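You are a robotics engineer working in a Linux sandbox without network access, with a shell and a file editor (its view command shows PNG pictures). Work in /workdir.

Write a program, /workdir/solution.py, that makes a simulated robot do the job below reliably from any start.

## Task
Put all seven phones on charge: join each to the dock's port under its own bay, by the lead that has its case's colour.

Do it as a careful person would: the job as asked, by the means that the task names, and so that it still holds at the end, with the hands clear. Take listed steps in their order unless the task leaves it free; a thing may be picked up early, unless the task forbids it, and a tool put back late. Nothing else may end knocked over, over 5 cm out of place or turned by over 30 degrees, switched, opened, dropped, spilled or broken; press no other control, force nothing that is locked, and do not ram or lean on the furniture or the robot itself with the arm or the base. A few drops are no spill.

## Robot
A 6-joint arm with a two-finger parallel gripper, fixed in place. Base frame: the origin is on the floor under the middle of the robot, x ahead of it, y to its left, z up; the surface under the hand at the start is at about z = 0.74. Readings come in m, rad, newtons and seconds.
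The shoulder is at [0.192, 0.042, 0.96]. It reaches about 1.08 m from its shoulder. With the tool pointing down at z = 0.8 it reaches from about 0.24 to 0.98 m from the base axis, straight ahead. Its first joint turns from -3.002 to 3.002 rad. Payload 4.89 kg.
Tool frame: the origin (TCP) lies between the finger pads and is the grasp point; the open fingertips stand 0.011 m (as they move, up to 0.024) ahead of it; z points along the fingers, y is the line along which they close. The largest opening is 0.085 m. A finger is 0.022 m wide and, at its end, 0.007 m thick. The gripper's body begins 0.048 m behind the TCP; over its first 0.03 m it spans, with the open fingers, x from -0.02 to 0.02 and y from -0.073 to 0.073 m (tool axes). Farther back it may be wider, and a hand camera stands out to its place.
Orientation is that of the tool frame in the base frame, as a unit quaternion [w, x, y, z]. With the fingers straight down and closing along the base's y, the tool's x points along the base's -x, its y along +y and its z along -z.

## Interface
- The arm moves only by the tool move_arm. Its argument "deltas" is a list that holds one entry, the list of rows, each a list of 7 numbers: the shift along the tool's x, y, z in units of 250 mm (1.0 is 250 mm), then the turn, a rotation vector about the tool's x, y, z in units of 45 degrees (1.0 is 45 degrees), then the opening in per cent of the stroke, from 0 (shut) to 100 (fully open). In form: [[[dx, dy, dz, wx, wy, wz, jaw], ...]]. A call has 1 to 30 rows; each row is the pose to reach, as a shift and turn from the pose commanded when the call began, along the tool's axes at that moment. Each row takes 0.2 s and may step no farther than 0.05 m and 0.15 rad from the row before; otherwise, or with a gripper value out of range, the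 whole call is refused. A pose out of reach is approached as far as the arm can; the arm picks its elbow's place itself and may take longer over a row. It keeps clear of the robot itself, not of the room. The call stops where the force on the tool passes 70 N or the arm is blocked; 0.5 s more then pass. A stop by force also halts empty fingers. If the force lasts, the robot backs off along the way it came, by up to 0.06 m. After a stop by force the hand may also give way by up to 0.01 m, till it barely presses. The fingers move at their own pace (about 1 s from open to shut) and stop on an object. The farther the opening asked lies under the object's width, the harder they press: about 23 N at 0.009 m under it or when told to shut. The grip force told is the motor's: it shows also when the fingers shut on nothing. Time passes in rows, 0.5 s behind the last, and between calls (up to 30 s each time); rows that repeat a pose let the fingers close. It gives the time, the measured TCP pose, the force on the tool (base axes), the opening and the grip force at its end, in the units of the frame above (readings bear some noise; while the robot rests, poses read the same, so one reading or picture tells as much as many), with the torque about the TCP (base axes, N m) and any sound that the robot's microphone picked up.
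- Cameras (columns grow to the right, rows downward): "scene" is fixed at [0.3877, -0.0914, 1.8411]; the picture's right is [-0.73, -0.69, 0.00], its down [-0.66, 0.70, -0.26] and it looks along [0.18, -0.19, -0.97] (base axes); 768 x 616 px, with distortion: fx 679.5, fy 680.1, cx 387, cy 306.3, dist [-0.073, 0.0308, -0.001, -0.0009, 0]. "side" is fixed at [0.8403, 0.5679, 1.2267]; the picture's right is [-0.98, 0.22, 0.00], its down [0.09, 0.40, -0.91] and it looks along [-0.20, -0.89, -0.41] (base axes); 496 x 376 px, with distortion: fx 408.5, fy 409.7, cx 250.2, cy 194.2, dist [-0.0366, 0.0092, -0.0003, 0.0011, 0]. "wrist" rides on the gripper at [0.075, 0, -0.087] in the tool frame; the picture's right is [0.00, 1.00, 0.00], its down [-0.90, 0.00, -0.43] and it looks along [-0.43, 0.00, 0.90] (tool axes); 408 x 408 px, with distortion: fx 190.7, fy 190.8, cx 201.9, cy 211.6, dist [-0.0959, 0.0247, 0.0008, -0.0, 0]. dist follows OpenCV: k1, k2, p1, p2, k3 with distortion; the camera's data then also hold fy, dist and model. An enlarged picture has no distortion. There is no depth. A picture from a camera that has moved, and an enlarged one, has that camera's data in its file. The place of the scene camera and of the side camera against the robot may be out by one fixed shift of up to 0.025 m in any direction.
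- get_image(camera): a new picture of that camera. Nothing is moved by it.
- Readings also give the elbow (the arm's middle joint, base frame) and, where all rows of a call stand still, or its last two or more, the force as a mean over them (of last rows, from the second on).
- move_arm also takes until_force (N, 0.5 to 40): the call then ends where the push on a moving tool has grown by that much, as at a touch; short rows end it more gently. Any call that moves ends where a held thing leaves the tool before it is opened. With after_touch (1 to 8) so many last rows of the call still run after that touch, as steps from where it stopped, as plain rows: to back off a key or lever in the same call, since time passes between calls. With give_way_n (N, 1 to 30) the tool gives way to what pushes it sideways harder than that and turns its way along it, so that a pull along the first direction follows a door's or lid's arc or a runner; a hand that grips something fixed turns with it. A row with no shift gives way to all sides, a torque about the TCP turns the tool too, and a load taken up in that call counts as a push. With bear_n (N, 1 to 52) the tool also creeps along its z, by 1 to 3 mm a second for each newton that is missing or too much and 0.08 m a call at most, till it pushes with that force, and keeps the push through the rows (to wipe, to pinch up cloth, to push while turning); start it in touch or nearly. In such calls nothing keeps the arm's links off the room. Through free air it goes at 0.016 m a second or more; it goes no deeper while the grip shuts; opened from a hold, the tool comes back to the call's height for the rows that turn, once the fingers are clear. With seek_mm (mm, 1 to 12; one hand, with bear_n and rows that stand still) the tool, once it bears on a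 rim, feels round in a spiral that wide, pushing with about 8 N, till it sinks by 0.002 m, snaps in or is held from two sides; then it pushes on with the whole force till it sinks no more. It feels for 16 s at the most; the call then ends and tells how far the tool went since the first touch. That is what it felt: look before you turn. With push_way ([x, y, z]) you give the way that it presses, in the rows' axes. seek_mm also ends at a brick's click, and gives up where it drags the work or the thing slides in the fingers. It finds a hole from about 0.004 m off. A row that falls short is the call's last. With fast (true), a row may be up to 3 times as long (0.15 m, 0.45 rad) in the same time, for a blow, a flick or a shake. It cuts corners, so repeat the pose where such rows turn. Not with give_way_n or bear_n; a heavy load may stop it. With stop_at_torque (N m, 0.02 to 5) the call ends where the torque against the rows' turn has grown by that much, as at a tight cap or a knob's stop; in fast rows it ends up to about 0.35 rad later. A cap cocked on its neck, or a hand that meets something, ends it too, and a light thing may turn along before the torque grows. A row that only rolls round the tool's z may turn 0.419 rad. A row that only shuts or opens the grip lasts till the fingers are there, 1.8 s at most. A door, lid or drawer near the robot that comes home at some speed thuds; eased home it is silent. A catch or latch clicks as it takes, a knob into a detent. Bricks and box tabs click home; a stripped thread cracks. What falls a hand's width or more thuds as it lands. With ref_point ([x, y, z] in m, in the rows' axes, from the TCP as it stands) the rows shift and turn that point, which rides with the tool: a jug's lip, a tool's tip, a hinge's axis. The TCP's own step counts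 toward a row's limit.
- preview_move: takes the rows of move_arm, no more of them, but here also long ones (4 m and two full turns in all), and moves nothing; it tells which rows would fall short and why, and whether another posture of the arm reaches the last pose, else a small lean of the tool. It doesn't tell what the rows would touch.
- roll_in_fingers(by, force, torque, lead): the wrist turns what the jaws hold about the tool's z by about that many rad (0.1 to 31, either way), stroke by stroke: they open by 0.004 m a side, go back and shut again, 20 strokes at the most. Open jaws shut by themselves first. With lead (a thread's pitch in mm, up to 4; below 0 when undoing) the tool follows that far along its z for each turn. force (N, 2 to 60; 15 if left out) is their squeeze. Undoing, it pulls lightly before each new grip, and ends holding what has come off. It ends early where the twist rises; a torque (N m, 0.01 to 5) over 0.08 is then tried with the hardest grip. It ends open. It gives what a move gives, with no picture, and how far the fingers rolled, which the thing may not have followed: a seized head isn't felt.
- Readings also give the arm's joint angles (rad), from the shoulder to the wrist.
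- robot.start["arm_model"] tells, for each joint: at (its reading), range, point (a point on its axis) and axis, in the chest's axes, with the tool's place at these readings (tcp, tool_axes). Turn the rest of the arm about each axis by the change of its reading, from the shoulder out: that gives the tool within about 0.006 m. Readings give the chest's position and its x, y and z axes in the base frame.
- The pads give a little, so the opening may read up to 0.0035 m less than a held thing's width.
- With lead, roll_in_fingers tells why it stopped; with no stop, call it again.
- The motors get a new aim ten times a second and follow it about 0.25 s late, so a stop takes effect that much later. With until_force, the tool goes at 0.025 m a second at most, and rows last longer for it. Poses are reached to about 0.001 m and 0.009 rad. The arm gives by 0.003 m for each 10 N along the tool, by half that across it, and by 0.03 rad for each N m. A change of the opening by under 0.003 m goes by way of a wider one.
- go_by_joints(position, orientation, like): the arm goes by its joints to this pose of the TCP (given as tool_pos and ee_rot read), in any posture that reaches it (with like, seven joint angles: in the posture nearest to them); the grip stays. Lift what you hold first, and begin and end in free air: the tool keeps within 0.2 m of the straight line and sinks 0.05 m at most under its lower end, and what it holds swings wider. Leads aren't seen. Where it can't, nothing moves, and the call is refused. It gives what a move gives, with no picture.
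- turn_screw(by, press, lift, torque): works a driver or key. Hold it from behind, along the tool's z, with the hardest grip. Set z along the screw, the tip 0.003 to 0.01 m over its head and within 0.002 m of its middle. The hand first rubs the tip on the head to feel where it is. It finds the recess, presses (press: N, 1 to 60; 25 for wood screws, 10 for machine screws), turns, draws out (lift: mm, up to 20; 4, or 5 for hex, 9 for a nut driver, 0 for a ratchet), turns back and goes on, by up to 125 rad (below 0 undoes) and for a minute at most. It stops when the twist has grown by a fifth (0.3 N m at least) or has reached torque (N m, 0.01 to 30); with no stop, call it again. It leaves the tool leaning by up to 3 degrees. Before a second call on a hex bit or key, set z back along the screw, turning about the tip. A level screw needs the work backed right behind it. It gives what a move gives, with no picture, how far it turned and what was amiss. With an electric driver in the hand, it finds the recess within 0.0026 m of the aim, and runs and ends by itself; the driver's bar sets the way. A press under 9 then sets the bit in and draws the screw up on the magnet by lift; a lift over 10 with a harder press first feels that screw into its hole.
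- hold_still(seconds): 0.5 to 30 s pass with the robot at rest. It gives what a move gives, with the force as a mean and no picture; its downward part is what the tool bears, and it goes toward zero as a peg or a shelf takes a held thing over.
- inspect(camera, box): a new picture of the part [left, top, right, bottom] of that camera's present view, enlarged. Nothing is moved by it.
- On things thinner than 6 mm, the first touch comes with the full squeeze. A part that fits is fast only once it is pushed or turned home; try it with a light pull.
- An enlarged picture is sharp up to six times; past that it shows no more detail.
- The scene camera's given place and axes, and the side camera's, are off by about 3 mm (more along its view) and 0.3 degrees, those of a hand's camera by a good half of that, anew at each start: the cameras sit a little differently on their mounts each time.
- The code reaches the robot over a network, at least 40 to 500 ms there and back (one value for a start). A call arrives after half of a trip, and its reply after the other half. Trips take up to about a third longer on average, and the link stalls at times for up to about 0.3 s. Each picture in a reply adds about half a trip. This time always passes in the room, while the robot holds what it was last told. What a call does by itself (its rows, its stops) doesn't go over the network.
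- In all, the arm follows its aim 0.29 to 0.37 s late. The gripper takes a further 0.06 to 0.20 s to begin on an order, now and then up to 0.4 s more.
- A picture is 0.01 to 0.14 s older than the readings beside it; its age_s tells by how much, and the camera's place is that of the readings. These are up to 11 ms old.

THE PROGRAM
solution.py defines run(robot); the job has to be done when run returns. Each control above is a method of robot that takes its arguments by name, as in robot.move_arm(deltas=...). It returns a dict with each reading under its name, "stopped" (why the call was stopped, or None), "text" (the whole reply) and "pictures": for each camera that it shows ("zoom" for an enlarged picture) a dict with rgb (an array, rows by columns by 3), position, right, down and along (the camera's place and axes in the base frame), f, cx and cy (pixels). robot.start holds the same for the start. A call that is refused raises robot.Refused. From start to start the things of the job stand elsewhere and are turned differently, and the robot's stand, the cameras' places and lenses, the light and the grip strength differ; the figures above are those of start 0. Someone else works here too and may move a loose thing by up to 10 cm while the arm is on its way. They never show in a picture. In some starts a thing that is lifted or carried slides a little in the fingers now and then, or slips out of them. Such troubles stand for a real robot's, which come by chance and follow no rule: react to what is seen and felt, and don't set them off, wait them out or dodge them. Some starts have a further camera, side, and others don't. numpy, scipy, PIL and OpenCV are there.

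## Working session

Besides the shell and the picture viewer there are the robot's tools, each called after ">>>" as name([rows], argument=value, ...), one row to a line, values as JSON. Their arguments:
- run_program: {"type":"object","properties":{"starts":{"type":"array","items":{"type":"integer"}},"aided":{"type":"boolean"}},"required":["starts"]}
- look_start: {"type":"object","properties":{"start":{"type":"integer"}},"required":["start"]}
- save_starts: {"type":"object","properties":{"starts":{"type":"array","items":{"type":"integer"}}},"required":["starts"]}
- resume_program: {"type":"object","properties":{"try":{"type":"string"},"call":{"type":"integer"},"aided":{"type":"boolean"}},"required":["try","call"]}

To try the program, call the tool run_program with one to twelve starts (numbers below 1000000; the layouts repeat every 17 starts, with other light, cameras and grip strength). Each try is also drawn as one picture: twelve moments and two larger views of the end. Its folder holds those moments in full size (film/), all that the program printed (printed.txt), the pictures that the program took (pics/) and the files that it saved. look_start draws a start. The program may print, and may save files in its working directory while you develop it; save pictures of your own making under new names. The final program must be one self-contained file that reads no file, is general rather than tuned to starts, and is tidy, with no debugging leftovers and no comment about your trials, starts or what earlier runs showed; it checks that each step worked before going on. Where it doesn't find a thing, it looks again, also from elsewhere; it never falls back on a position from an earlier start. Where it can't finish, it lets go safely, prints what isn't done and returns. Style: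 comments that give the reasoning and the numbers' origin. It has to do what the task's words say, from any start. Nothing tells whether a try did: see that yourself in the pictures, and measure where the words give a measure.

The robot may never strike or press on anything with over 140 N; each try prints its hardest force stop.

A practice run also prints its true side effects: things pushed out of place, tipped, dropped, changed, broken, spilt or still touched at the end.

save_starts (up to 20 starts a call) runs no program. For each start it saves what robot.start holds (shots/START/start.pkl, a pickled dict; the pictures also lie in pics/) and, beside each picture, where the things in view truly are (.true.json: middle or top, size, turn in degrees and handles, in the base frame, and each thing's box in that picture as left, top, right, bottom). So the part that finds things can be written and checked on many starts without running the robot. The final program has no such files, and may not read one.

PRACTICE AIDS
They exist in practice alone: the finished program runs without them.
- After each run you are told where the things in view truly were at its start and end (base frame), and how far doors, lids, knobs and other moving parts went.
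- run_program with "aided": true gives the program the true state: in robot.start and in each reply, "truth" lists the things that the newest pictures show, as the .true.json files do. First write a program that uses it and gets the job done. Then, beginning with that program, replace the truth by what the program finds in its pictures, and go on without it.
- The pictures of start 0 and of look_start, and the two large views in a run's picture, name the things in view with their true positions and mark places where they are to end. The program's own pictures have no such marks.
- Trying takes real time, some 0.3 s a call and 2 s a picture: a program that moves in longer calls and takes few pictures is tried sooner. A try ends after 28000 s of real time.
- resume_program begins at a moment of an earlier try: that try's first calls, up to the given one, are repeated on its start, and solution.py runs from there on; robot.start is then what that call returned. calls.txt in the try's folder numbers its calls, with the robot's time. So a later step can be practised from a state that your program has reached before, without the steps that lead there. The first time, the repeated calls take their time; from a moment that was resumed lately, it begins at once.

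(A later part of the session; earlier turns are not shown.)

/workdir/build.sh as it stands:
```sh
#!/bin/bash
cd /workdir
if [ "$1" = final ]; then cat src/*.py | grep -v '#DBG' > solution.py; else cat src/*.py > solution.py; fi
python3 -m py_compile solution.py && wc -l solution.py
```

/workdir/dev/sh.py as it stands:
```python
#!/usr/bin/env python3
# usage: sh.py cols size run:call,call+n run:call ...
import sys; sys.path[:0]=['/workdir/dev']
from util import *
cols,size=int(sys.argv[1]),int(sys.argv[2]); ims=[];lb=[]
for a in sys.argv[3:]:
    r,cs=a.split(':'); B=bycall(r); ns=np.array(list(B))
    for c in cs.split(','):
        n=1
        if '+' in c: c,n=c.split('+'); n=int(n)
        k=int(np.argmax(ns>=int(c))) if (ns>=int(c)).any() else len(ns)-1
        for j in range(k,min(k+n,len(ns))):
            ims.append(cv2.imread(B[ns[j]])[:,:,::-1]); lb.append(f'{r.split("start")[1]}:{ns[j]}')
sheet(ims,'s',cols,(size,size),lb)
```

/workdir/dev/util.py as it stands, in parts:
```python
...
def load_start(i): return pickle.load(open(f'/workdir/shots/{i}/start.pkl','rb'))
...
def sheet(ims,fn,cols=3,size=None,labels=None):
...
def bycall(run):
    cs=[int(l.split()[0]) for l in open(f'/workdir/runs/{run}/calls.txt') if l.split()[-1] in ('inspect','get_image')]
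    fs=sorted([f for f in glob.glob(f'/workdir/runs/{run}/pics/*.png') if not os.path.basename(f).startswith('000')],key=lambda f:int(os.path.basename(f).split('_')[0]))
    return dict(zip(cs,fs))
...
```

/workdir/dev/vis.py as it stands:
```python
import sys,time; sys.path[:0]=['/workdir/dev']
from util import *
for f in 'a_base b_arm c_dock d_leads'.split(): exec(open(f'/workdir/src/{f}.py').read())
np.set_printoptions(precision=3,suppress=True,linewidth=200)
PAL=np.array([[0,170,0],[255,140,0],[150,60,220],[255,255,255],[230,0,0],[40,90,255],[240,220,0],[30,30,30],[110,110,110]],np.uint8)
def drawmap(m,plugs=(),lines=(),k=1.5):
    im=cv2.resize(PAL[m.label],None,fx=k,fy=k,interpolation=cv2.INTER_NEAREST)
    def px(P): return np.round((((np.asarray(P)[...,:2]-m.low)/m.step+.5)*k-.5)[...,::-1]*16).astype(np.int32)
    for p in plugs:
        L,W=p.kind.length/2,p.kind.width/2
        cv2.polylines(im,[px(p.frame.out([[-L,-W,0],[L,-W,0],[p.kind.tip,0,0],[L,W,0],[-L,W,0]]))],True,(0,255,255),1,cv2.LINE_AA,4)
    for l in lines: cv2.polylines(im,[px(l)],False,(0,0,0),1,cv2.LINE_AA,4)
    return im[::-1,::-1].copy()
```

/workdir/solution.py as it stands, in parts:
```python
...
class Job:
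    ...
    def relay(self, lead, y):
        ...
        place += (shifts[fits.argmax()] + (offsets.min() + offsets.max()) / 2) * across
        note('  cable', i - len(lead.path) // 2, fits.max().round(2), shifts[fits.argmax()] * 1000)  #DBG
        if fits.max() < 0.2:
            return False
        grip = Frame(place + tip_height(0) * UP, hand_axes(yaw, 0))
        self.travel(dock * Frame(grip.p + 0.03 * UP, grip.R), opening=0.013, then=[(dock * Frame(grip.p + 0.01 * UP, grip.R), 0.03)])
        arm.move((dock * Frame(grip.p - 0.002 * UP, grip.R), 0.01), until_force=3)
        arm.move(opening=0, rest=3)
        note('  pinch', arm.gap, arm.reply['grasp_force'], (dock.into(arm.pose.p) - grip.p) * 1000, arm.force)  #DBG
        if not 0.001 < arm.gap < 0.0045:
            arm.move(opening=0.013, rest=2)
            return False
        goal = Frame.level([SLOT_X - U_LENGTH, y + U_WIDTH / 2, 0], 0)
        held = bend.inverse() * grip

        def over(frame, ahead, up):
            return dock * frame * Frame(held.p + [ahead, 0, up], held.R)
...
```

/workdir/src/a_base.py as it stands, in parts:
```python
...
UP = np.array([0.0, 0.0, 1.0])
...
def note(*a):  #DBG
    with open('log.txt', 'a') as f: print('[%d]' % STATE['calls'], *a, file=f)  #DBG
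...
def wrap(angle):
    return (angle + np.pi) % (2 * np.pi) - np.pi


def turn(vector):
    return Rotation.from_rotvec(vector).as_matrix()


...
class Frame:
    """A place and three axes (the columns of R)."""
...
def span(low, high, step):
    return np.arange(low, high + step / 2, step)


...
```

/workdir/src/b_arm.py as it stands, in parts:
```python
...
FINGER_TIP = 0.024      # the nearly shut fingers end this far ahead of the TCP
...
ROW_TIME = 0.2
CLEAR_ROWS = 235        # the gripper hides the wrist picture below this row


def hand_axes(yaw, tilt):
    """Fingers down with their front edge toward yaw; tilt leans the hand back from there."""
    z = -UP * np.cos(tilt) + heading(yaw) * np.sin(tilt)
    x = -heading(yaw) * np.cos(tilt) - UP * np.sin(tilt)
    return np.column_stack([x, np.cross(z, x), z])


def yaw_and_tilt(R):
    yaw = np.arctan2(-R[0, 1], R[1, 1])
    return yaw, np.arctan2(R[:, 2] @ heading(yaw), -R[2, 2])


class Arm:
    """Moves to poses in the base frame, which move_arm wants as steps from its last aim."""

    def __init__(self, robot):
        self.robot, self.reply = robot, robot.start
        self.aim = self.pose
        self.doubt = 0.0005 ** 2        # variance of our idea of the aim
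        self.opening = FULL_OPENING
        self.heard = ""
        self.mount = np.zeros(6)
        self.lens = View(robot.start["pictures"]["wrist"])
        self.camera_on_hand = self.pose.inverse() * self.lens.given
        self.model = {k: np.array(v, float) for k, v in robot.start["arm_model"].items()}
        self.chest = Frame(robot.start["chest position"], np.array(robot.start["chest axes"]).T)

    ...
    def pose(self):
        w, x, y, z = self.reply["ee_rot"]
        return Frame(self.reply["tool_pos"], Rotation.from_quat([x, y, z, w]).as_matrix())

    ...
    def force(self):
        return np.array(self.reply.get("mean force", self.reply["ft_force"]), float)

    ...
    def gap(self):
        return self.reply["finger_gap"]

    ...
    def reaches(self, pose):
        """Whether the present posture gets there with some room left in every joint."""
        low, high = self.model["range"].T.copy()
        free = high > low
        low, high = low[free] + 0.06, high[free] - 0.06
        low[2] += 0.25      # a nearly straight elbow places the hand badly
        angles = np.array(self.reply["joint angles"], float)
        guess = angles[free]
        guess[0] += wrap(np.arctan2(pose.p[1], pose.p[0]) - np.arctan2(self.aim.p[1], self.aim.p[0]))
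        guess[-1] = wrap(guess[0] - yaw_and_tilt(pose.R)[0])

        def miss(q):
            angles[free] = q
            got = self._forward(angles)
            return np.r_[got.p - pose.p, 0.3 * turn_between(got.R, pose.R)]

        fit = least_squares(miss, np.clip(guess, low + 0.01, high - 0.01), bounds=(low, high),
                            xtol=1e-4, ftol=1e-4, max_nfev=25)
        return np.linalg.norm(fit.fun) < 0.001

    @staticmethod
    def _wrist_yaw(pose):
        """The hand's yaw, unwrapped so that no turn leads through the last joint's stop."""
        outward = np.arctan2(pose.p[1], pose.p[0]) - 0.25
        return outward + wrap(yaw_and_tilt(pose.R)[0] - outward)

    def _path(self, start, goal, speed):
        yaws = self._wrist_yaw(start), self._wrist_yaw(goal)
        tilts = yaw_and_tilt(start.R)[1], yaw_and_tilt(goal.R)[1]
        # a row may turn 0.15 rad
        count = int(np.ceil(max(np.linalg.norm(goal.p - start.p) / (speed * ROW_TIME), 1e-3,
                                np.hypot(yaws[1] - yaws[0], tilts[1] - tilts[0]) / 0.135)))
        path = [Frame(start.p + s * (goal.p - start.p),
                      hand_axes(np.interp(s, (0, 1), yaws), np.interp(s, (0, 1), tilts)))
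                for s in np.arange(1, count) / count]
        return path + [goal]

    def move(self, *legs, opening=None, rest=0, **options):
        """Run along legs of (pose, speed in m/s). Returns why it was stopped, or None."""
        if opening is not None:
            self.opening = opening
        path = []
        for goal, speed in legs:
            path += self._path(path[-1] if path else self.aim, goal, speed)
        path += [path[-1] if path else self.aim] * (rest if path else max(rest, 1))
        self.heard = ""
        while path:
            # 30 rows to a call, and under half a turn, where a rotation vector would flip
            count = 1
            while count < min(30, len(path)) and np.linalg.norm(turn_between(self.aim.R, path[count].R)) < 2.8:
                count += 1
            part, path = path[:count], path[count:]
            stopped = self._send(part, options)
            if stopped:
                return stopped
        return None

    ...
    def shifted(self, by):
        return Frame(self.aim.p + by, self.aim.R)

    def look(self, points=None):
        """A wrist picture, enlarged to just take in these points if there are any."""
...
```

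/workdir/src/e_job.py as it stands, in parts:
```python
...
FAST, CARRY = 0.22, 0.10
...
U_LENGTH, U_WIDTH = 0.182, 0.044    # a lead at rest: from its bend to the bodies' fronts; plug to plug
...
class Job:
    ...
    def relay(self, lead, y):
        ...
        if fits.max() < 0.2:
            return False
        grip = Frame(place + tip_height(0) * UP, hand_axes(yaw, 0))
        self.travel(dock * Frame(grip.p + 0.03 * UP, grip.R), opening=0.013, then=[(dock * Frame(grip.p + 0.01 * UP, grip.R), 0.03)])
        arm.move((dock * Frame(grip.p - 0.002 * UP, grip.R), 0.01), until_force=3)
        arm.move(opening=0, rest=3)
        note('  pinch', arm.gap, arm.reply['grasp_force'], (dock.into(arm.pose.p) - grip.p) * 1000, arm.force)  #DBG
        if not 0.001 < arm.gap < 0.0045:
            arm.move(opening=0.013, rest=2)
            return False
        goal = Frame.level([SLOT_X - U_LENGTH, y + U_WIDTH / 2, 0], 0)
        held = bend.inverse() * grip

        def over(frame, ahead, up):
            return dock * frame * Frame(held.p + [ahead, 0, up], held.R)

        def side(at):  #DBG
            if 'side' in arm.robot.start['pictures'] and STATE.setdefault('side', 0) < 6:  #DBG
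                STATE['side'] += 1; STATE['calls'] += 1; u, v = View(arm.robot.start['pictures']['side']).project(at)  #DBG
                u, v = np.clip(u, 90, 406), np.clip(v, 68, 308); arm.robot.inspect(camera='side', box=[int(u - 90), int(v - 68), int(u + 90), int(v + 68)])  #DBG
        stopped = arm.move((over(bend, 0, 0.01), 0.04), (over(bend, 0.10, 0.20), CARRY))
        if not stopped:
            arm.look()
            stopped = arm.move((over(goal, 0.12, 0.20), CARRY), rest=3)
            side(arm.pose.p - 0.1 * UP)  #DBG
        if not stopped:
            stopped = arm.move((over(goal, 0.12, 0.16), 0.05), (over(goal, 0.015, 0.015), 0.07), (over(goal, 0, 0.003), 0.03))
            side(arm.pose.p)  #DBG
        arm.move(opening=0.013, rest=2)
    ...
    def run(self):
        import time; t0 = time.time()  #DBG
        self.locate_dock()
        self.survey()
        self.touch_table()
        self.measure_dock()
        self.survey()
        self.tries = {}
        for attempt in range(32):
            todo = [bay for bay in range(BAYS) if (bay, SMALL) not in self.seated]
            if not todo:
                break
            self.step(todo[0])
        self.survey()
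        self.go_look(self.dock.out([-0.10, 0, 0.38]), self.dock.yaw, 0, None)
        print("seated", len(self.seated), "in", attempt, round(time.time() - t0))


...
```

```bash
cd /workdir; cut -c1-200 runs/011_start0/log.txt | grep -v '> stopped in row.*changed by' | head -30; python3 - <<'E'
import sys; sys.path[:0]=['/workdir/dev']
from util import *
B=bycall('011_start0'); print([(k,os.path.basename(v)) for k,v in B.items()][14:40])
E
python3 dev/sh.py 5 330 011_start0:33+20
```

```text
[2] dock 0.7219534516334534 [ 663.75 -311.65  740.  ] -45.0
[4] dock 0.7268356680870056 [ 665.16 -311.65  740.  ] -45.00000000000001
[14] table 740.3326140755738 0.035 [0.1 0.5 0.5] 0.0159
[24] fit 20 20 0.16 [ 0.13  0.28  1.49  0.9   0.53 -0.14] [-0.02 -0.03 -0.05]
[24] dock [ 666.87 -313.35  740.31] -45.04171973613769
[32] RELAY 1 for 0 from [-302.36  315.42] -16 to -420 under [] 385
[34]   cable 0 0.85 1.600000000000004
[37]   pinch 0.0028 22.3 [-0.31 -0.16 -0.01] [0.32 0.18 0.19]
[51]   laid [-87.  -1.  33.] [-64.  12. -24.]
[51] RELAY 2 for 0 from [-217.86  234.09] 6 to -530 under [] 385
[53]   cable 0 0.81 -1.199999999999997
[56]   pinch 0.0032 23.1 [ 0.26  0.06 -0.01] [ 0.24  0.11 -0.03]
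[68]   laid [-71. -13.  29.] [-67.  20. -17.]
[68] RELAY 0 for 0 from [-205.4  189.4] -33 to 234 under [] 381
[70]   cable 0 0.82 -0.7999999999999969
[73]   pinch 0.0036 22.8 [ 0.52  0.03 -0.01] [0.04 0.05 0.15]
[84]   laid [-69. -18.  12.] [-72.  18. -12.]
[84] RELAY 0 for 0 from [-258.  246.] 11 to 234 under [] 361
[86]   cable 0 -1.0 -8.0
[90]   laid [-72. -16.  18.] [-73.  18. -12.]
[90] RELAY 0 for 0 from [-259.  247.] 8 to 234 under [] 357
[92]   cable 0 -1.0 -8.0
[96]   laid [-70. -19.  11.] [-74.  19. -12.]
[96] RELAY 0 for 0 from [-258.  246.] 11 to 234 under [] 357
[98]   cable 0 -1.0 -8.0
[102]   laid [-71. -18.  12.] [-73.  18. -12.]
[102] RELAY 0 for 0 from [-259.  246.] 10 to 234 under [] 357
[104]   cable 0 -1.0 -8.0
[108]   laid [-72. -15.  17.] [-73.  19. -12.]
[108] RELAY 0 for 0 from [-258.  247.] 9 to 234 under [] 357
[(32, '041_zoom.png'), (34, '044_zoom.png'), (39, '051_wrist.png'), (42, '055_zoom.png'), (44, '058_zoom.png'), (47, '062_zoom.png'), (49, '064_zoom.png'), (51, '067_zoom.png'), (53, '070_zoom.png'), (58, '076_wrist.png'), (61, '080_zoom.png'), (63, '083_zoom.png'), (66, '086_zoom.png'), (68, '089_zoom.png'), (70, '092_zoom.png'), (75, '098_wrist.png'), (77, '100_zoom.png'), (79, '102_zoom.png'), (82, '106_zoom.png'), (84, '108_zoom.png'), (86, '111_zoom.png'), (88, '113_zoom.png'), (90, '115_zoom.png'), (92, '118_zoom.png'), (94, '120_zoom.png'), (96, '122_zoom.png')]
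```

View /workdir/v/s.png

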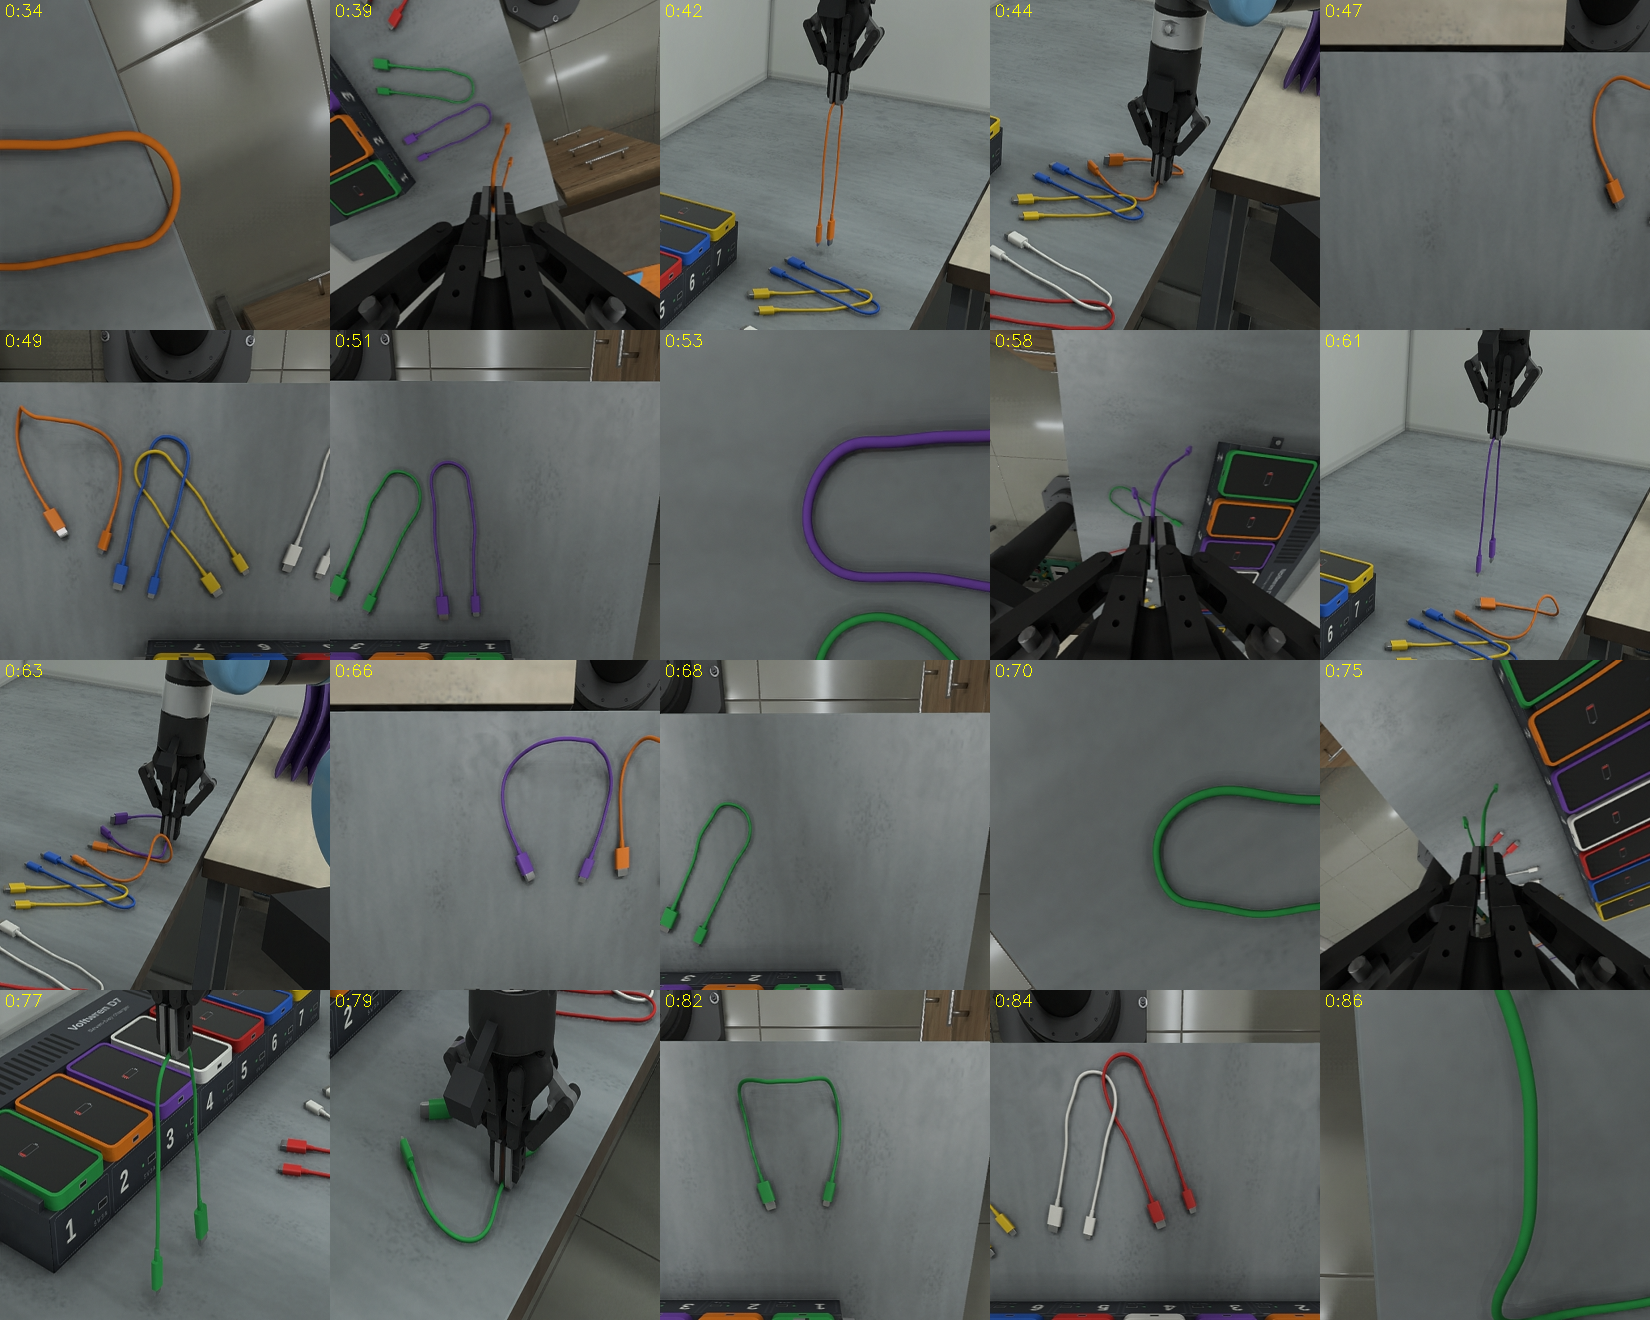

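```bash
cd /workdir; python3 - <<'E'
s=open('src/b_arm.py').read()
old=s[s.index("def hand_axes"):s.index("class Arm:")]
new='''FINGERS_DOWN = np.diag([-1.0, 1.0, -1.0])


def hand_axes(yaw, tilt=0.0, roll=0.0):
    """Fingers down with their front edge toward yaw; tilt swings their tips ahead, roll to the left."""
    return turn(yaw * UP) @ turn([roll, -tilt, 0]) @ FINGERS_DOWN


def hand_angles(R):
    """The reverse of hand_axes."""
    x, y, z, w = Rotation.from_matrix(R @ FINGERS_DOWN).as_quat()
    yaw = wrap(2 * np.arctan2(z, w))
    swing = Rotation.from_matrix(turn(-yaw * UP) @ R @ FINGERS_DOWN).as_rotvec()
    return np.array([yaw, -swing[1], swing[0]])


'''
s=s.replace("CLEAR_ROWS = 235        # the gripper hides the wrist picture below this row\n\n\n"+old,"CLEAR_ROWS = 235        # the gripper hides the wrist picture below this row\n"+new)
s=s.replace("yaw_and_tilt(pose.R)[0])\n\n        def miss","hand_angles(pose.R)[0])\n\n        def miss")
old=s[s.index("    @staticmethod\n    def _wrist_yaw"):s.index("    def move(self")]
new='''    @staticmethod
    def _angles(pose):
        """The hand's angles, with the yaw unwrapped so that no turn leads through the last joint's stop."""
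        angles = hand_angles(pose.R)
        outward = np.arctan2(pose.p[1], pose.p[0]) - 0.25
        angles[0] = outward + wrap(angles[0] - outward)
        return angles

    def _path(self, start, goal, speed):
        first, last = self._angles(start), self._angles(goal)
        # a row may turn 0.15 rad
        count = int(np.ceil(max(np.linalg.norm(goal.p - start.p) / (speed * ROW_TIME),
                                np.linalg.norm(last - first) / 0.125, 1e-3)))
        return [Frame(start.p + s * (goal.p - start.p), hand_axes(*(first + s * (last - first))))
                for s in np.arange(1, count) / count] + [goal]

'''
s=s.replace(old,new)
open('src/b_arm.py','w').write(s)
s=open('src/e_job.py').read()
old=s[s.index("        def over(frame, ahead, up):"):s.index("        def side(at):")]
new='''        LEAN = np.radians([0, 25, 45][int(arm.robot.start['tool_pos'][2] * 1e4) % 3]); note('  lean', LEAN)  #DBG

        def swung(frame, angle, extra=0.0, lean=0.0):
            """The hand on the quarter circle round the plugs' tips that keeps the lead just taut."""
            reach = U_LENGTH + 0.005
            shift = [(reach + extra) * (1 - np.cos(angle)), 0, reach * np.sin(angle) + 0.003]
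            return dock * frame * Frame(held.p + shift + turn([0, -lean, 0]) @ (FINGER_TIP * UP) - FINGER_TIP * UP,
                                        turn([0, -lean, 0]) @ held.R)

'''
s=s.replace(old,new)
old=s[s.index("        stopped = arm.move((over(bend, 0, 0.01)"):s.index("        arm.move(opening=0.013, rest=2)\n        return not stopped")]
new='''        angles = np.radians(span(0, 90, 7.5))
        clear = 0.025 * UP
        top = swung(bend, np.radians(75))
        stopped = arm.move((swung(bend, 0.05), 0.04), *[(swung(bend, a), CARRY) for a in angles[1:-2]],
                           (Frame(top.p + clear, top.R), CARRY))
        if not stopped:
            arm.look()
            top = swung(goal, np.pi / 2, 0.01)
            stopped = arm.move((Frame(top.p + clear, top.R), CARRY), rest=3)
        if not stopped:
            stopped = arm.move(*[(swung(goal, a, 0.01, LEAN * (1 - a / (np.pi / 2))), 0.07) for a in angles[::-1]])
            side(arm.pose.p)  #DBG
'''
s=s.replace(old,new)
s=s.replace("for attempt in range(32)","for attempt in range(12)")
open('src/e_job.py','w').write(s)
E
./build.sh; cd /tmp; cat > a.py <<'E'
exec(open('/workdir/dev/vis.py').read())
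for a in ([.3,.2,-.4],[-2,.8,0],[3,0,.7]): print(hand_angles(hand_axes(*a)), hand_axes(*a)[:,2])
print({s:(int(load_start(s)['tool_pos'][2]*1e4)%3,'side' in load_start(s)['pictures']) for s in range(17)})
E
python3 a.py
```

```text
1023 solution.py
[ 0.3  0.2 -0.4] [ 0.299 -0.312 -0.902]
[-2.   0.8  0. ] [-0.299 -0.652 -0.697]
[3.  0.  0.7] [-0.091 -0.638 -0.765]
{0: (0, True), 1: (1, True), 2: (1, True), 3: (1, True), 4: (1, True), 5: (1, True), 6: (0, True), 7: (0, True), 8: (0, True), 9: (1, True), 10: (0, True), 11: (2, True), 12: (0, True), 13: (1, True), 14: (0, True), 15: (1, True), 16: (0, True)}
```

>>> run_program(starts=[0,1,11])

```text
start 0: the program ran to its end; ended at 562 s after 202 calls; force stops 0; side effects: none; picture: runs/012_start0/film.png
truly, at the start (base frame, m): green charging lead middle [0.671, -0.1, 0.742]; green wide plug middle [0.675, -0.203, 0.744], turned -166.0 degrees; green small plug middle [0.717, -0.192, 0.743], turned -166.0 degrees; orange charging lead middle [0.709, 0.063, 0.743]; orange wide plug middle [0.736, -0.037, 0.744], turned -152.0 degrees; orange small plug middle [0.776, -0.017, 0.743], turned -152.0 degrees; purple charging lead middle [0.73, -0.04, 0.742]; purple wide plug middle [0.79, -0.125, 0.744], turned -132.0 degrees; purple small plug middle [0.82, -0.092, 0.743], turned -132.0 degrees; white charging lead middle [0.467, -0.225, 0.743]; white wide plug middle [0.498, -0.324, 0.744], turned -150.0 degrees; white small plug middle [0.536, -0.302, 0.743], turned -150.0 degrees; red charging lead middle [0.502, -0.169, 0.743]; red wide plug middle [0.587, -0.228, 0.744], turned -113.0 degrees; red small plug middle [0.604, -0.188, 0.743], turned -113.0 degrees; blue charging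 lead middle [0.331, -0.397, 0.744]
truly, at the end (base frame, m): green charging lead middle [0.72, -0.003, 0.742]; green wide plug middle [0.766, -0.099, 0.744], turned -130.0 degrees; green small plug middle [0.818, -0.045, 0.743], turned -138.0 degrees; orange charging lead middle [0.26, -0.466, 0.742]; orange wide plug middle [0.31, -0.556, 0.744], turned -125.0 degrees; orange small plug middle [0.354, -0.514, 0.743], turned -139.0 degrees; purple charging lead middle [0.199, -0.53, 0.742]; purple wide plug middle [0.248, -0.625, 0.744], turned -131.0 degrees; purple small plug middle [0.289, -0.58, 0.743], turned -142.0 degrees; white charging lead middle [0.467, -0.225, 0.743]; white wide plug middle [0.498, -0.324, 0.744], turned -150.0 degrees; white small plug middle [0.536, -0.302, 0.743], turned -150.0 degrees; red charging lead middle [0.502, -0.169, 0.743]; red wide plug middle [0.587, -0.228, 0.744], turned -113.0 degrees; red small plug middle [0.604, -0.188, 0.743], turned -113.0 degrees; blue charging lead middle [0.331, -0.397, 0.744]
seated 0 in 11 818

start 1: the program ran to its end; ended at 216 s after 164 calls; force stops 0; side effects: none; picture: runs/012_start1/film.png
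truly, at the start (base frame, m): green charging lead middle [0.498, -0.152, 0.742]; green wide plug middle [0.556, -0.237, 0.744], turned -133.0 degrees; green small plug middle [0.586, -0.205, 0.743], turned -133.0 degrees; orange charging lead middle [0.595, -0.017, 0.743]; orange wide plug middle [0.685, -0.068, 0.744], turned -107.0 degrees; orange small plug middle [0.699, -0.025, 0.743], turned -107.0 degrees; purple charging lead middle [0.593, -0.06, 0.743]; purple wide plug middle [0.615, -0.16, 0.744], turned -154.0 degrees; purple small plug middle [0.655, -0.142, 0.743], turned -154.0 degrees; white charging lead middle [0.338, -0.298, 0.742]; white wide plug middle [0.41, -0.373, 0.744], turned -124.0 degrees; white small plug middle [0.434, -0.336, 0.743], turned -124.0 degrees; red charging lead middle [0.434, -0.259, 0.742]; red wide plug middle [0.505, -0.334, 0.744], turned -124.0 degrees; red small plug middle [0.529, -0.298, 0.743], turned -124.0 degrees; blue charging lead middle [0.207, -0.428, 0.742]
truly, at the end (base frame, m): green charging lead middle [0.498, -0.152, 0.742]; green wide plug middle [0.556, -0.237, 0.744], turned -133.0 degrees; green small plug middle [0.586, -0.205, 0.743], turned -133.0 degrees; orange charging lead middle [0.603, -0.085, 0.742]; orange wide plug middle [0.699, -0.086, 0.744], turned -66.0 degrees; orange small plug middle [0.699, -0.025, 0.743], turned -69.0 degrees; purple charging lead middle [0.132, -0.52, 0.742]; purple wide plug middle [0.178, -0.612, 0.744], turned -143.0 degrees; purple small plug middle [0.215, -0.582, 0.743], turned -141.0 degrees; white charging lead middle [0.338, -0.298, 0.742]; white wide plug middle [0.41, -0.373, 0.744], turned -124.0 degrees; white small plug middle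 [0.434, -0.336, 0.743], turned -124.0 degrees; red charging lead middle [0.434, -0.259, 0.742]; red wide plug middle [0.505, -0.334, 0.744], turned -124.0 degrees; red small plug middle [0.529, -0.298, 0.743], turned -124.0 degrees; blue charging lead middle [0.207, -0.428, 0.742]
seated 0 in 11 345

start 11: the program ran to its end; ended at 342 s after 163 calls; force stops 0; side effects: cd red lead is still touched; picture: runs/012_start11/film.png
truly, at the start (base frame, m): green charging lead middle [0.591, -0.196, 0.742]; green wide plug middle [0.647, -0.279, 0.744], turned -127.0 degrees; green small plug middle [0.684, -0.248, 0.743], turned -133.0 degrees; orange charging lead middle [0.674, -0.077, 0.742]; orange wide plug middle [0.768, -0.12, 0.744], turned -105.0 degrees; orange small plug middle [0.777, -0.077, 0.743], turned -103.0 degrees; purple charging lead middle [0.595, -0.088, 0.743]; purple wide plug middle [0.672, -0.158, 0.744], turned -123.0 degrees; purple small plug middle [0.685, -0.13, 0.744], turned -128.0 degrees; white charging lead middle [0.439, -0.318, 0.743]; white wide plug middle [0.506, -0.395, 0.744], turned -127.0 degrees; white small plug middle [0.534, -0.361, 0.743], turned -127.0 degrees; red charging lead middle [0.52, -0.175, 0.743]; red wide plug middle [0.55, -0.275, 0.744], turned -154.0 degrees; red small plug middle [0.586, -0.253, 0.744], turned -150.0 degrees; blue charging lead middle [0.251, -0.401, 0.742]
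truly, at the end (base frame, m): green charging lead middle [0.592, -0.196, 0.742]; green wide plug middle [0.647, -0.279, 0.744], turned -128.0 degrees; green small plug middle [0.684, -0.248, 0.743], turned -133.0 degrees; orange charging lead middle [0.625, -0.102, 0.742]; orange wide plug middle [0.671, -0.198, 0.744], turned -132.0 degrees; orange small plug middle [0.719, -0.148, 0.743], turned -140.0 degrees; purple charging lead middle [0.223, -0.484, 0.742]; purple wide plug middle [0.271, -0.578, 0.744], turned -135.0 degrees; purple small plug middle [0.314, -0.535, 0.743], turned -137.0 degrees; white charging lead middle [0.439, -0.318, 0.743]; white wide plug middle [0.506, -0.395, 0.744], turned -127.0 degrees; white small plug middle [0.534, -0.361, 0.743], turned -127.0 degrees; red charging lead middle [0.163, -0.561, 0.784]; red wide plug middle [0.203, -0.648, 0.745], turned -139.0 degrees; red small plug middle [0.237, -0.613, 0.745], turned -146.0 degrees; blue charging lead middle [0.251, -0.401, 0.742]
seated 0 in 11 612
```

```bash
cd /workdir; for s in 0 1 11; do echo == $s; grep -E 'RELAY|laid|PLUG|pushed|grip|sought|lean|pop|left' runs/012_start$s/log.txt | cut -c1-110 | tr '\n' ' ' | sed 's/  */ /g; s/\[[0-9]*\] RELAY/\n&/g; s/\[[0-9]*\] PLUG/\n&/g'; echo; done; python3 dev/sh.py 6 290 012_start0:41+12 012_start1:41+12 012_start11:41+12
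```

```text
== 0

[32] RELAY 1 for 0 from [-302.22 315.46] -16 to -420 under [] 385 [37] lean 0.0 [50] laid [-10. -6. 3.] [-12. 13. -6.] 
[50] RELAY 2 for 0 from [-217.64 232.03] 6 to -510 under [] 385 [55] lean 0.0 [66] laid [-8. -9. 1.] [-8. 12. -3.] 
[66] RELAY 0 for 0 from [-205.37 188.39] -33 to 234 under [] 381 [71] lean 0.0 [81] laid [-14. -10. 6.] [-16. 14. -1.] 
[81] RELAY 0 for 0 from [-244. 255.04] 0 to 234 under [] 377 [86] lean 0.0 [94] laid [-15. -7. 6.] [-16. 20. 0.] 
[94] RELAY 0 for 0 from [-244.21 255.22] 0 to 234 under [] 377 [99] lean 0.0 [107] laid [-16. -7. 9.] [-17. 19. 0.] 
[107] RELAY 0 for 0 from [-244.71 254.17] 0 to 234 under [] 377 [112] lean 0.0 [120] laid [-14. -11. 7.] [-13. 17. -0.] 
[120] RELAY 0 for 0 from [-243.94 258.19] -3 to 234 under [] 381 [125] lean 0.0 [132] laid [-13. -6. 10.] [-13. 12. -7.] 
[132] RELAY 0 for 0 from [-243.71 256.08] -1 to 234 under [] 381 [137] lean 0.0 [144] laid [-12. -12. 7.] [-16. 19. 1.] 
[144] RELAY 0 for 0 from [-243.85 253.15] 1 to 234 under [] 381 [149] lean 0.0 [156] laid [-14. -13. 7.] [-14. 19. -1.] 
[156] RELAY 0 for 0 from [-243.89 256.7 ] -2 to 234 under [] 381 [161] lean 0.0 [168] laid [-14. -10. 6.] [-12. 14. -4.] 
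[168] RELAY 0 for 0 from [-243.33 256.49] -2 to 234 under [] 381 [173] lean 0.0 [180] laid [-11. -17. -1.] [-15. 20. 0.] 
[180] RELAY 0 for 0 from [-243.14 252.67] 1 to 234 under [] 381 [185] lean 0.0 [192] laid [-15. -14. 1.] [-15. 20. 0.] 
== 1

[32] RELAY 2 for 0 from [-247.87 251.04] -19 to -430 under [] 385 [37] lean 0.4363323129985824 [52] laid [-27. 601. -23.] [-10. 599. -18.] 
[52] RELAY 2 for 0 from [-247.95 250.89] -18 to -430 under [] 389 [62] laid [-27. 601. -23.] [-10. 599. -18.] 
[62] RELAY 2 for 0 from [-247.95 250.89] -18 to -420 under [] 389 [72] laid [-26. 590. -24.] [-10. 589. -21.] 
[72] RELAY 2 for 0 from [-248.42 250.71] -18 to -430 under [] 389 [82] laid [-26. 599. -26.] [-11. 600. -18.] 
[82] RELAY 2 for 0 from [-248.87 249.12] -17 to -430 under [] 389 [92] laid [-28. 604. -18.] [-11. 600. -18.] 
[92] RELAY 2 for 0 from [-247.87 251.04] -19 to -420 under [] 385 [102] laid [-28. 594. -18.] [-11. 590. -18.] 
[102] RELAY 1 for 0 from [-271.3 225.15] 29 to -430 under [2] 385 [110] laid [-44. 715. 30.] [-62. 712. 28.] 
[110] RELAY 1 for 0 from [-271.3 225.15] 29 to -420 under [] 385 [118] laid [-44. 705. 30.] [-62. 702. 28.] 
[118] RELAY 2 for 0 from [-247.87 251.04] -19 to -430 under [] 385 [128] laid [-26. 599. -26.] [-11. 600. -18.] 
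[128] RELAY 2 for 0 from [-248.87 249.12] -17 to -420 under [] 389 [138] laid [-27. 590. -24.] [ -9. 589. -20.] 
[138] RELAY 1 for 0 from [-271.3 225.15] 29 to -420 under [] 385 [146] laid [-44. 705. 30.] [-62. 702. 28.] 
[146] RELAY 1 for 0 from [-271.3 225.15] 29 to -420 under [] 385 [154] laid [-44. 705. 30.] [-62. 702. 28.] 
== 11

[32] RELAY 2 for 0 from [-277.02 138.83] 18 to -410 under [] 381 [37] lean 0.7853981633974483 [52] laid [-23. -9. -5.] [-188. -32. 154.] 
[52] RELAY 1 for 0 from [-218.1 180.33] 38 to 146 under [] 385 [57] lean 0.7853981633974483 [67] laid [ -9. -12. 3.] [-8. 15. -4.] 
[67] RELAY 1 for 0 from [-244.09 171.68] 1 to 146 under [] 389 [72] lean 0.7853981633974483 [82] laid [-9. -9. 8.] [-11. 13. -5.] 
[82] RELAY 4 for 0 from [-267.61 62.43] -15 to -500 under [] 381 [87] lean 0.7853981633974483 [97] laid [-43. 497. -18.] [-32. 495. -12.] 
[97] RELAY 4 for 0 from [-267.61 62.43] -15 to -490 under [] 381 [105] laid [-42. 487. -18.] [-33. 482. -17.] 
[105] RELAY 4 for 0 from [-267.74 61.56] -14 to -500 under [] 381 [111] laid [-42. 497. -18.] [-33. 492. -17.] 
[111] RELAY 4 for 0 from [-267.74 61.56] -14 to -490 under [] 381 [119] laid [-42. 487. -18.] [-33. 482. -17.] 
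[119] RELAY 4 for 0 from [-267.74 61.56] -14 to -490 under [] 381 [127] laid [-43. 487. -18.] [-32. 485. -12.] 
[127] RELAY 4 for 0 from [-267.61 62.43] -15 to -500 under [] 381 [133] laid [-43. 497. -18.] [-32. 495. -12.] 
[133] RELAY 4 for 0 from [-267.61 62.43] -15 to -500 under [] 381 [139] laid [-43. 497. -18.] [-32. 495. -12.] 
[139] RELAY 0 for 0 from [-202.67 80.98] -4 to 234 under [4] 385 [145] laid [ 32. -175. 8.] [ 35. -171. 0.] 
[145] RELAY 4 for 0 from [-267.61 62.43] -15 to -490 under [] 381 [153] laid [-43. 483. -25.] [-30. 483. -15.] 
```

View /workdir/v/s.png

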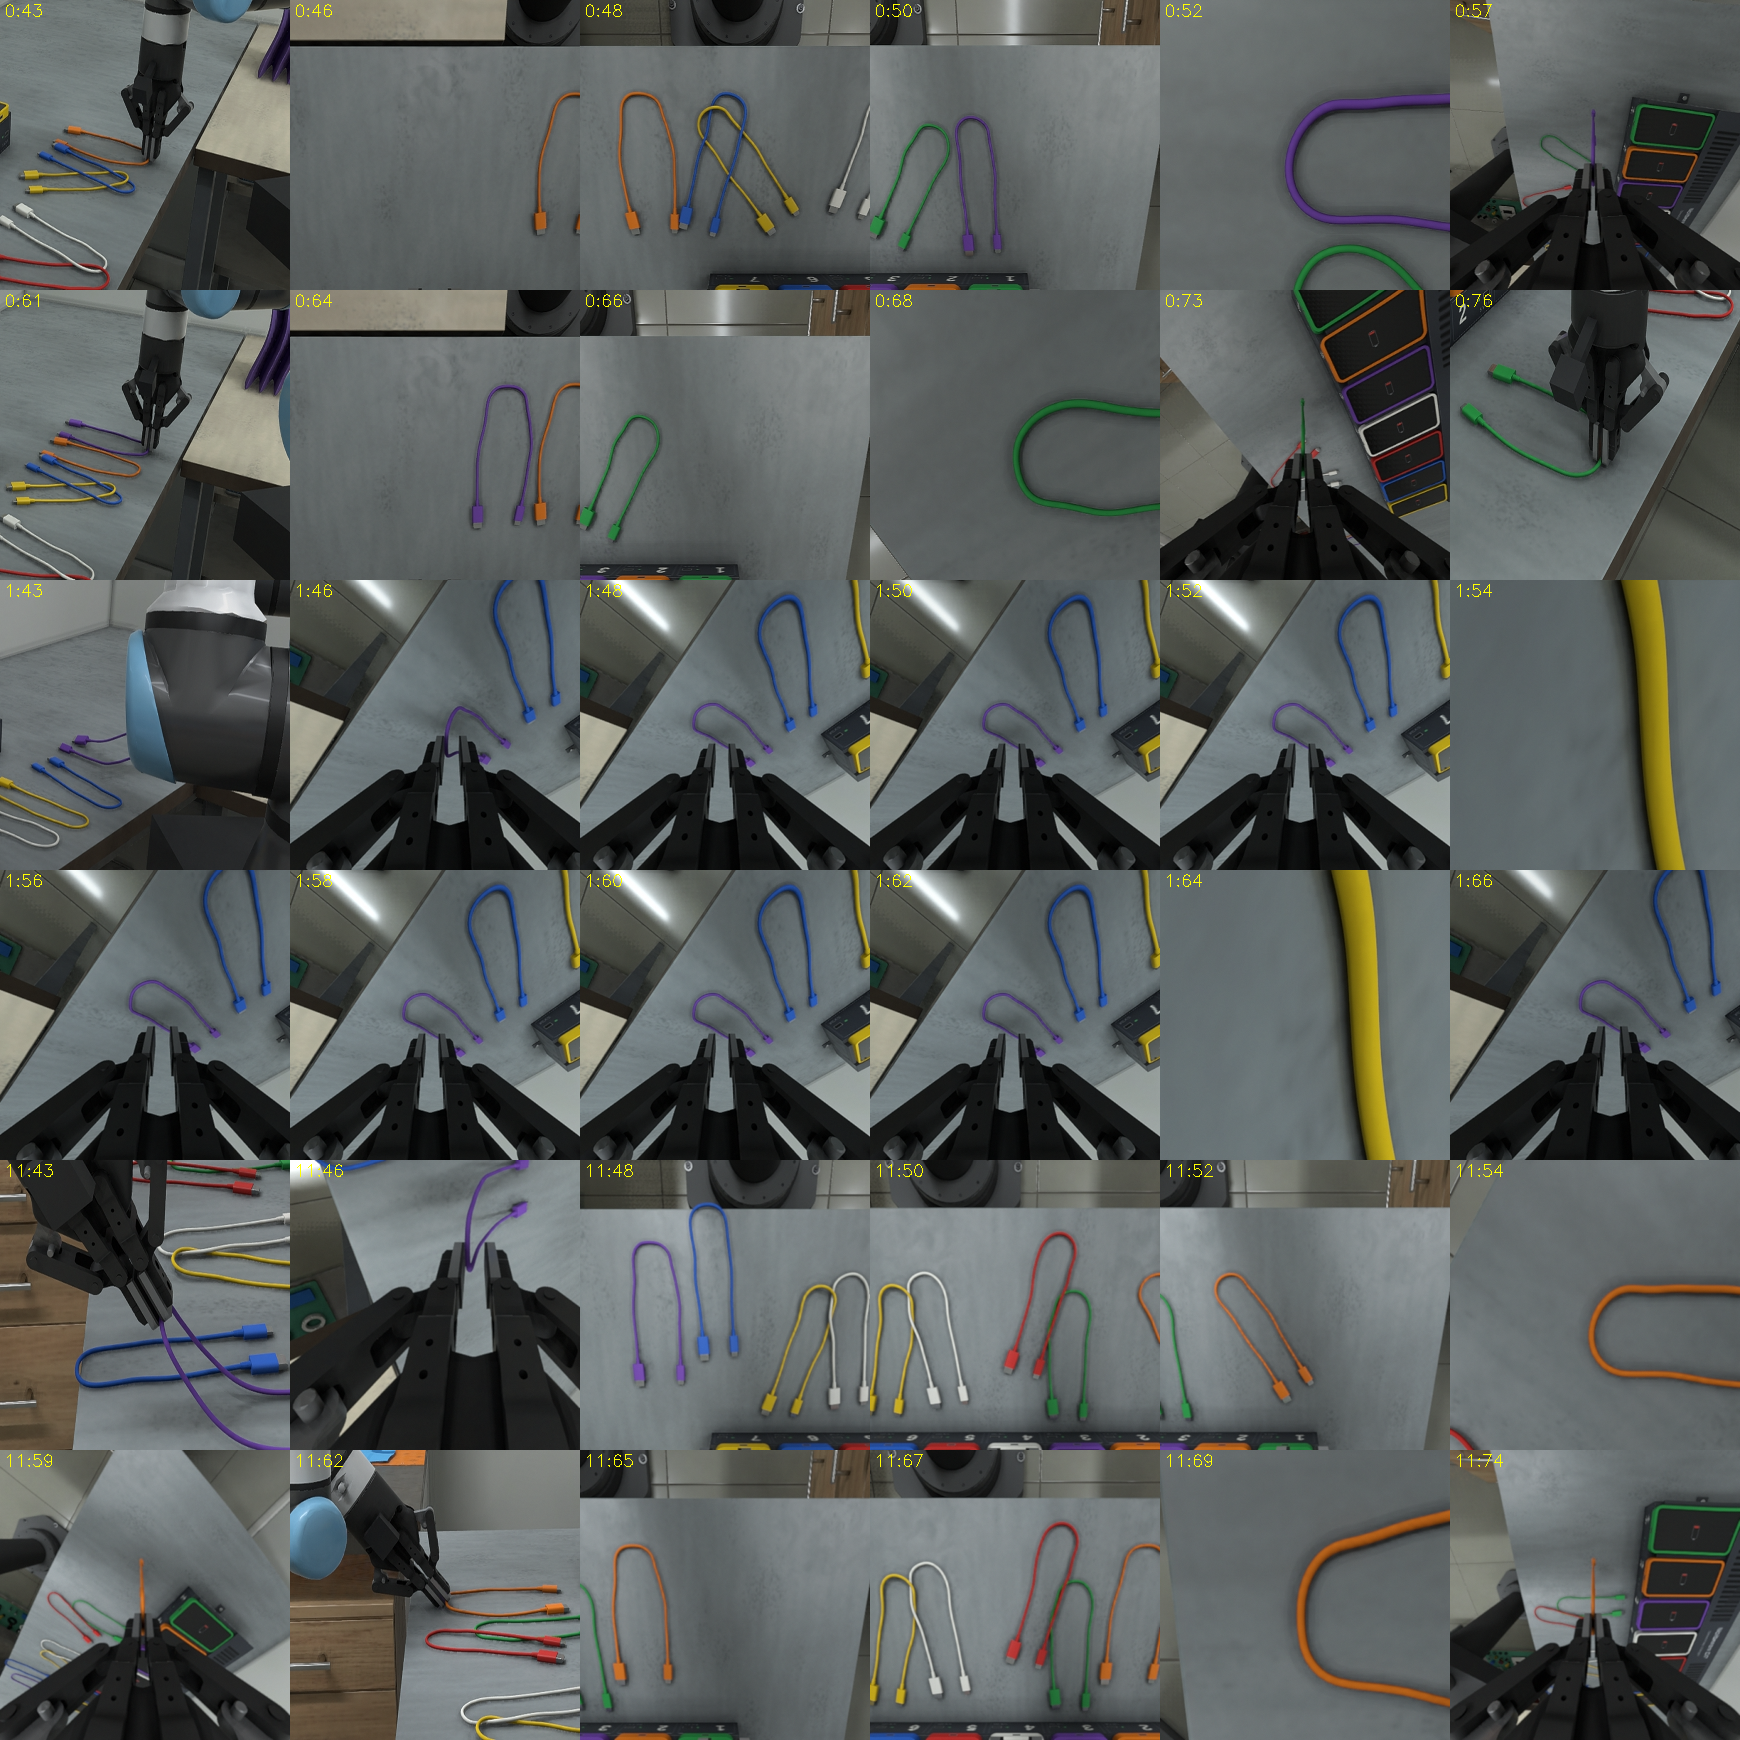

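```bash
cd /workdir; for s in 1 11; do grep '>' runs/012_start$s/log.txt | grep -v 'changed by' | cut -c1-330 | head -4; done; grep -h '>' runs/01[01]_start*/log.txt | grep -v 'changed by' | sed 's/^\[[0-9]*\] *> //; s/row [0-9]*/row/; s/| *\[.*//' | sort | uniq -c | cut -c1-250; python3 - <<'E'
import sys; sys.path[:0]=['/workdir/dev']
from util import *
B=bycall('010_start2'); f=list(B.values())[-1]; im=cv2.imread(f)[:,:,::-1]
sheet([cv2.resize(im[60:300,60:350],None,fx=3,fy=3,interpolation=cv2.INTER_CUBIC)],'s',1)
E
```

```text
      3 None | pop 
     41 None | snap 
      2 stopped in row: it sank and bears again, or is held from two sides; the commanded pose is now the measured one | snap 
      2 stopped in row: the force on the tool passed its limit at 70 N (the readings are from after the stop); the commanded pose is now the measured one |  
      4 stopped in row: the held thing left the tool; the commanded pose is now the measured one |  
```

View /workdir/v/s.png

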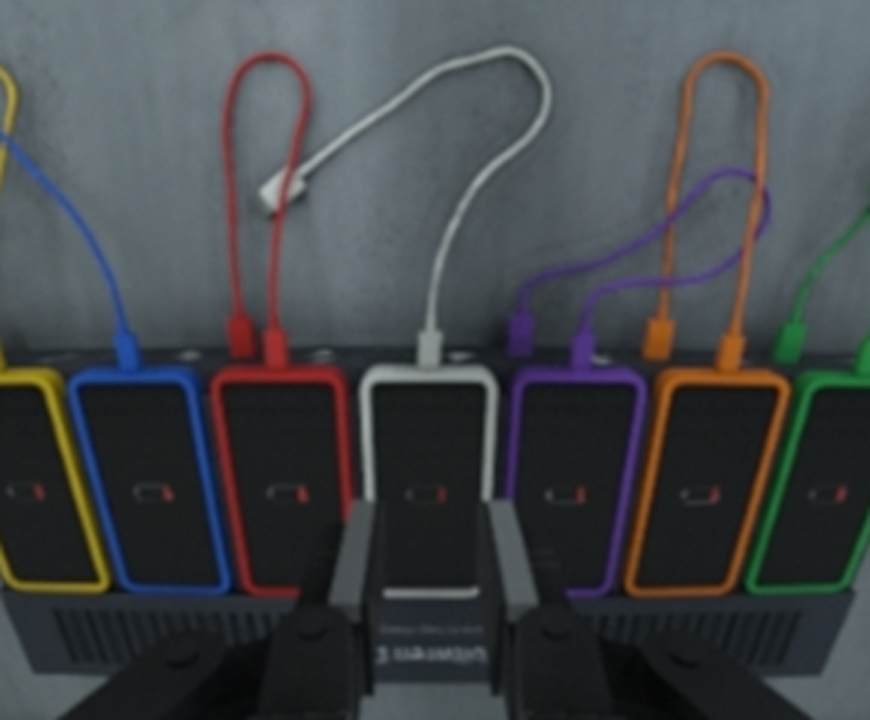

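```bash
cd /workdir; cat src/a_base.py src/b_arm.py > solution.py; cat >> solution.py <<'E'

def run(robot):
    arm=Arm(robot)
    def rep(tag):
        print(tag,'|',[x for x in arm.reply['text'].split('\n') if x.split(':')[0] not in ('clock','ee_rot','ft_force','moment','finger_gap','grasp_force','elbow','chest position','chest axes')])
    R=hand_axes(-.8)
    arm.move((Frame([.6,-.4,1.0],R),.22)); rep('a')
    arm.move((Frame([.95,-.6,1.0],R),.22)); rep('far')
    arm.move(rest=2); rep('rest')
    arm.move((arm.shifted(np.array([-.1,0,0])),.22)); rep('back')
    arm.reply=robot.go_by_joints(position=[.3,-.35,1.0],orientation=[0,0,1,0],like=list(arm.reply['joint angles'])); arm.aim=arm.pose; rep('joints')
    arm.move((Frame([.1,-.2,0.95],hand_axes(.8)),.22)); rep('near')
    arm.move(rest=2); rep('rest')
    arm.move((arm.shifted(np.array([.1,-.1,0])),.22)); rep('back')
    arm.move((Frame([.25,-.35,0.95],hand_axes(.8)),.22)); rep('ok')
    arm.move((Frame([.2,-.3,0.85],hand_axes(.8,0,-.6)),.22)); rep('lean')
    arm.move((Frame([.25,-.35,0.95],hand_axes(.8)),.22)); rep('ok')
    print(robot.start['arm_model']['range'])
E
```

```text
(no output)
```

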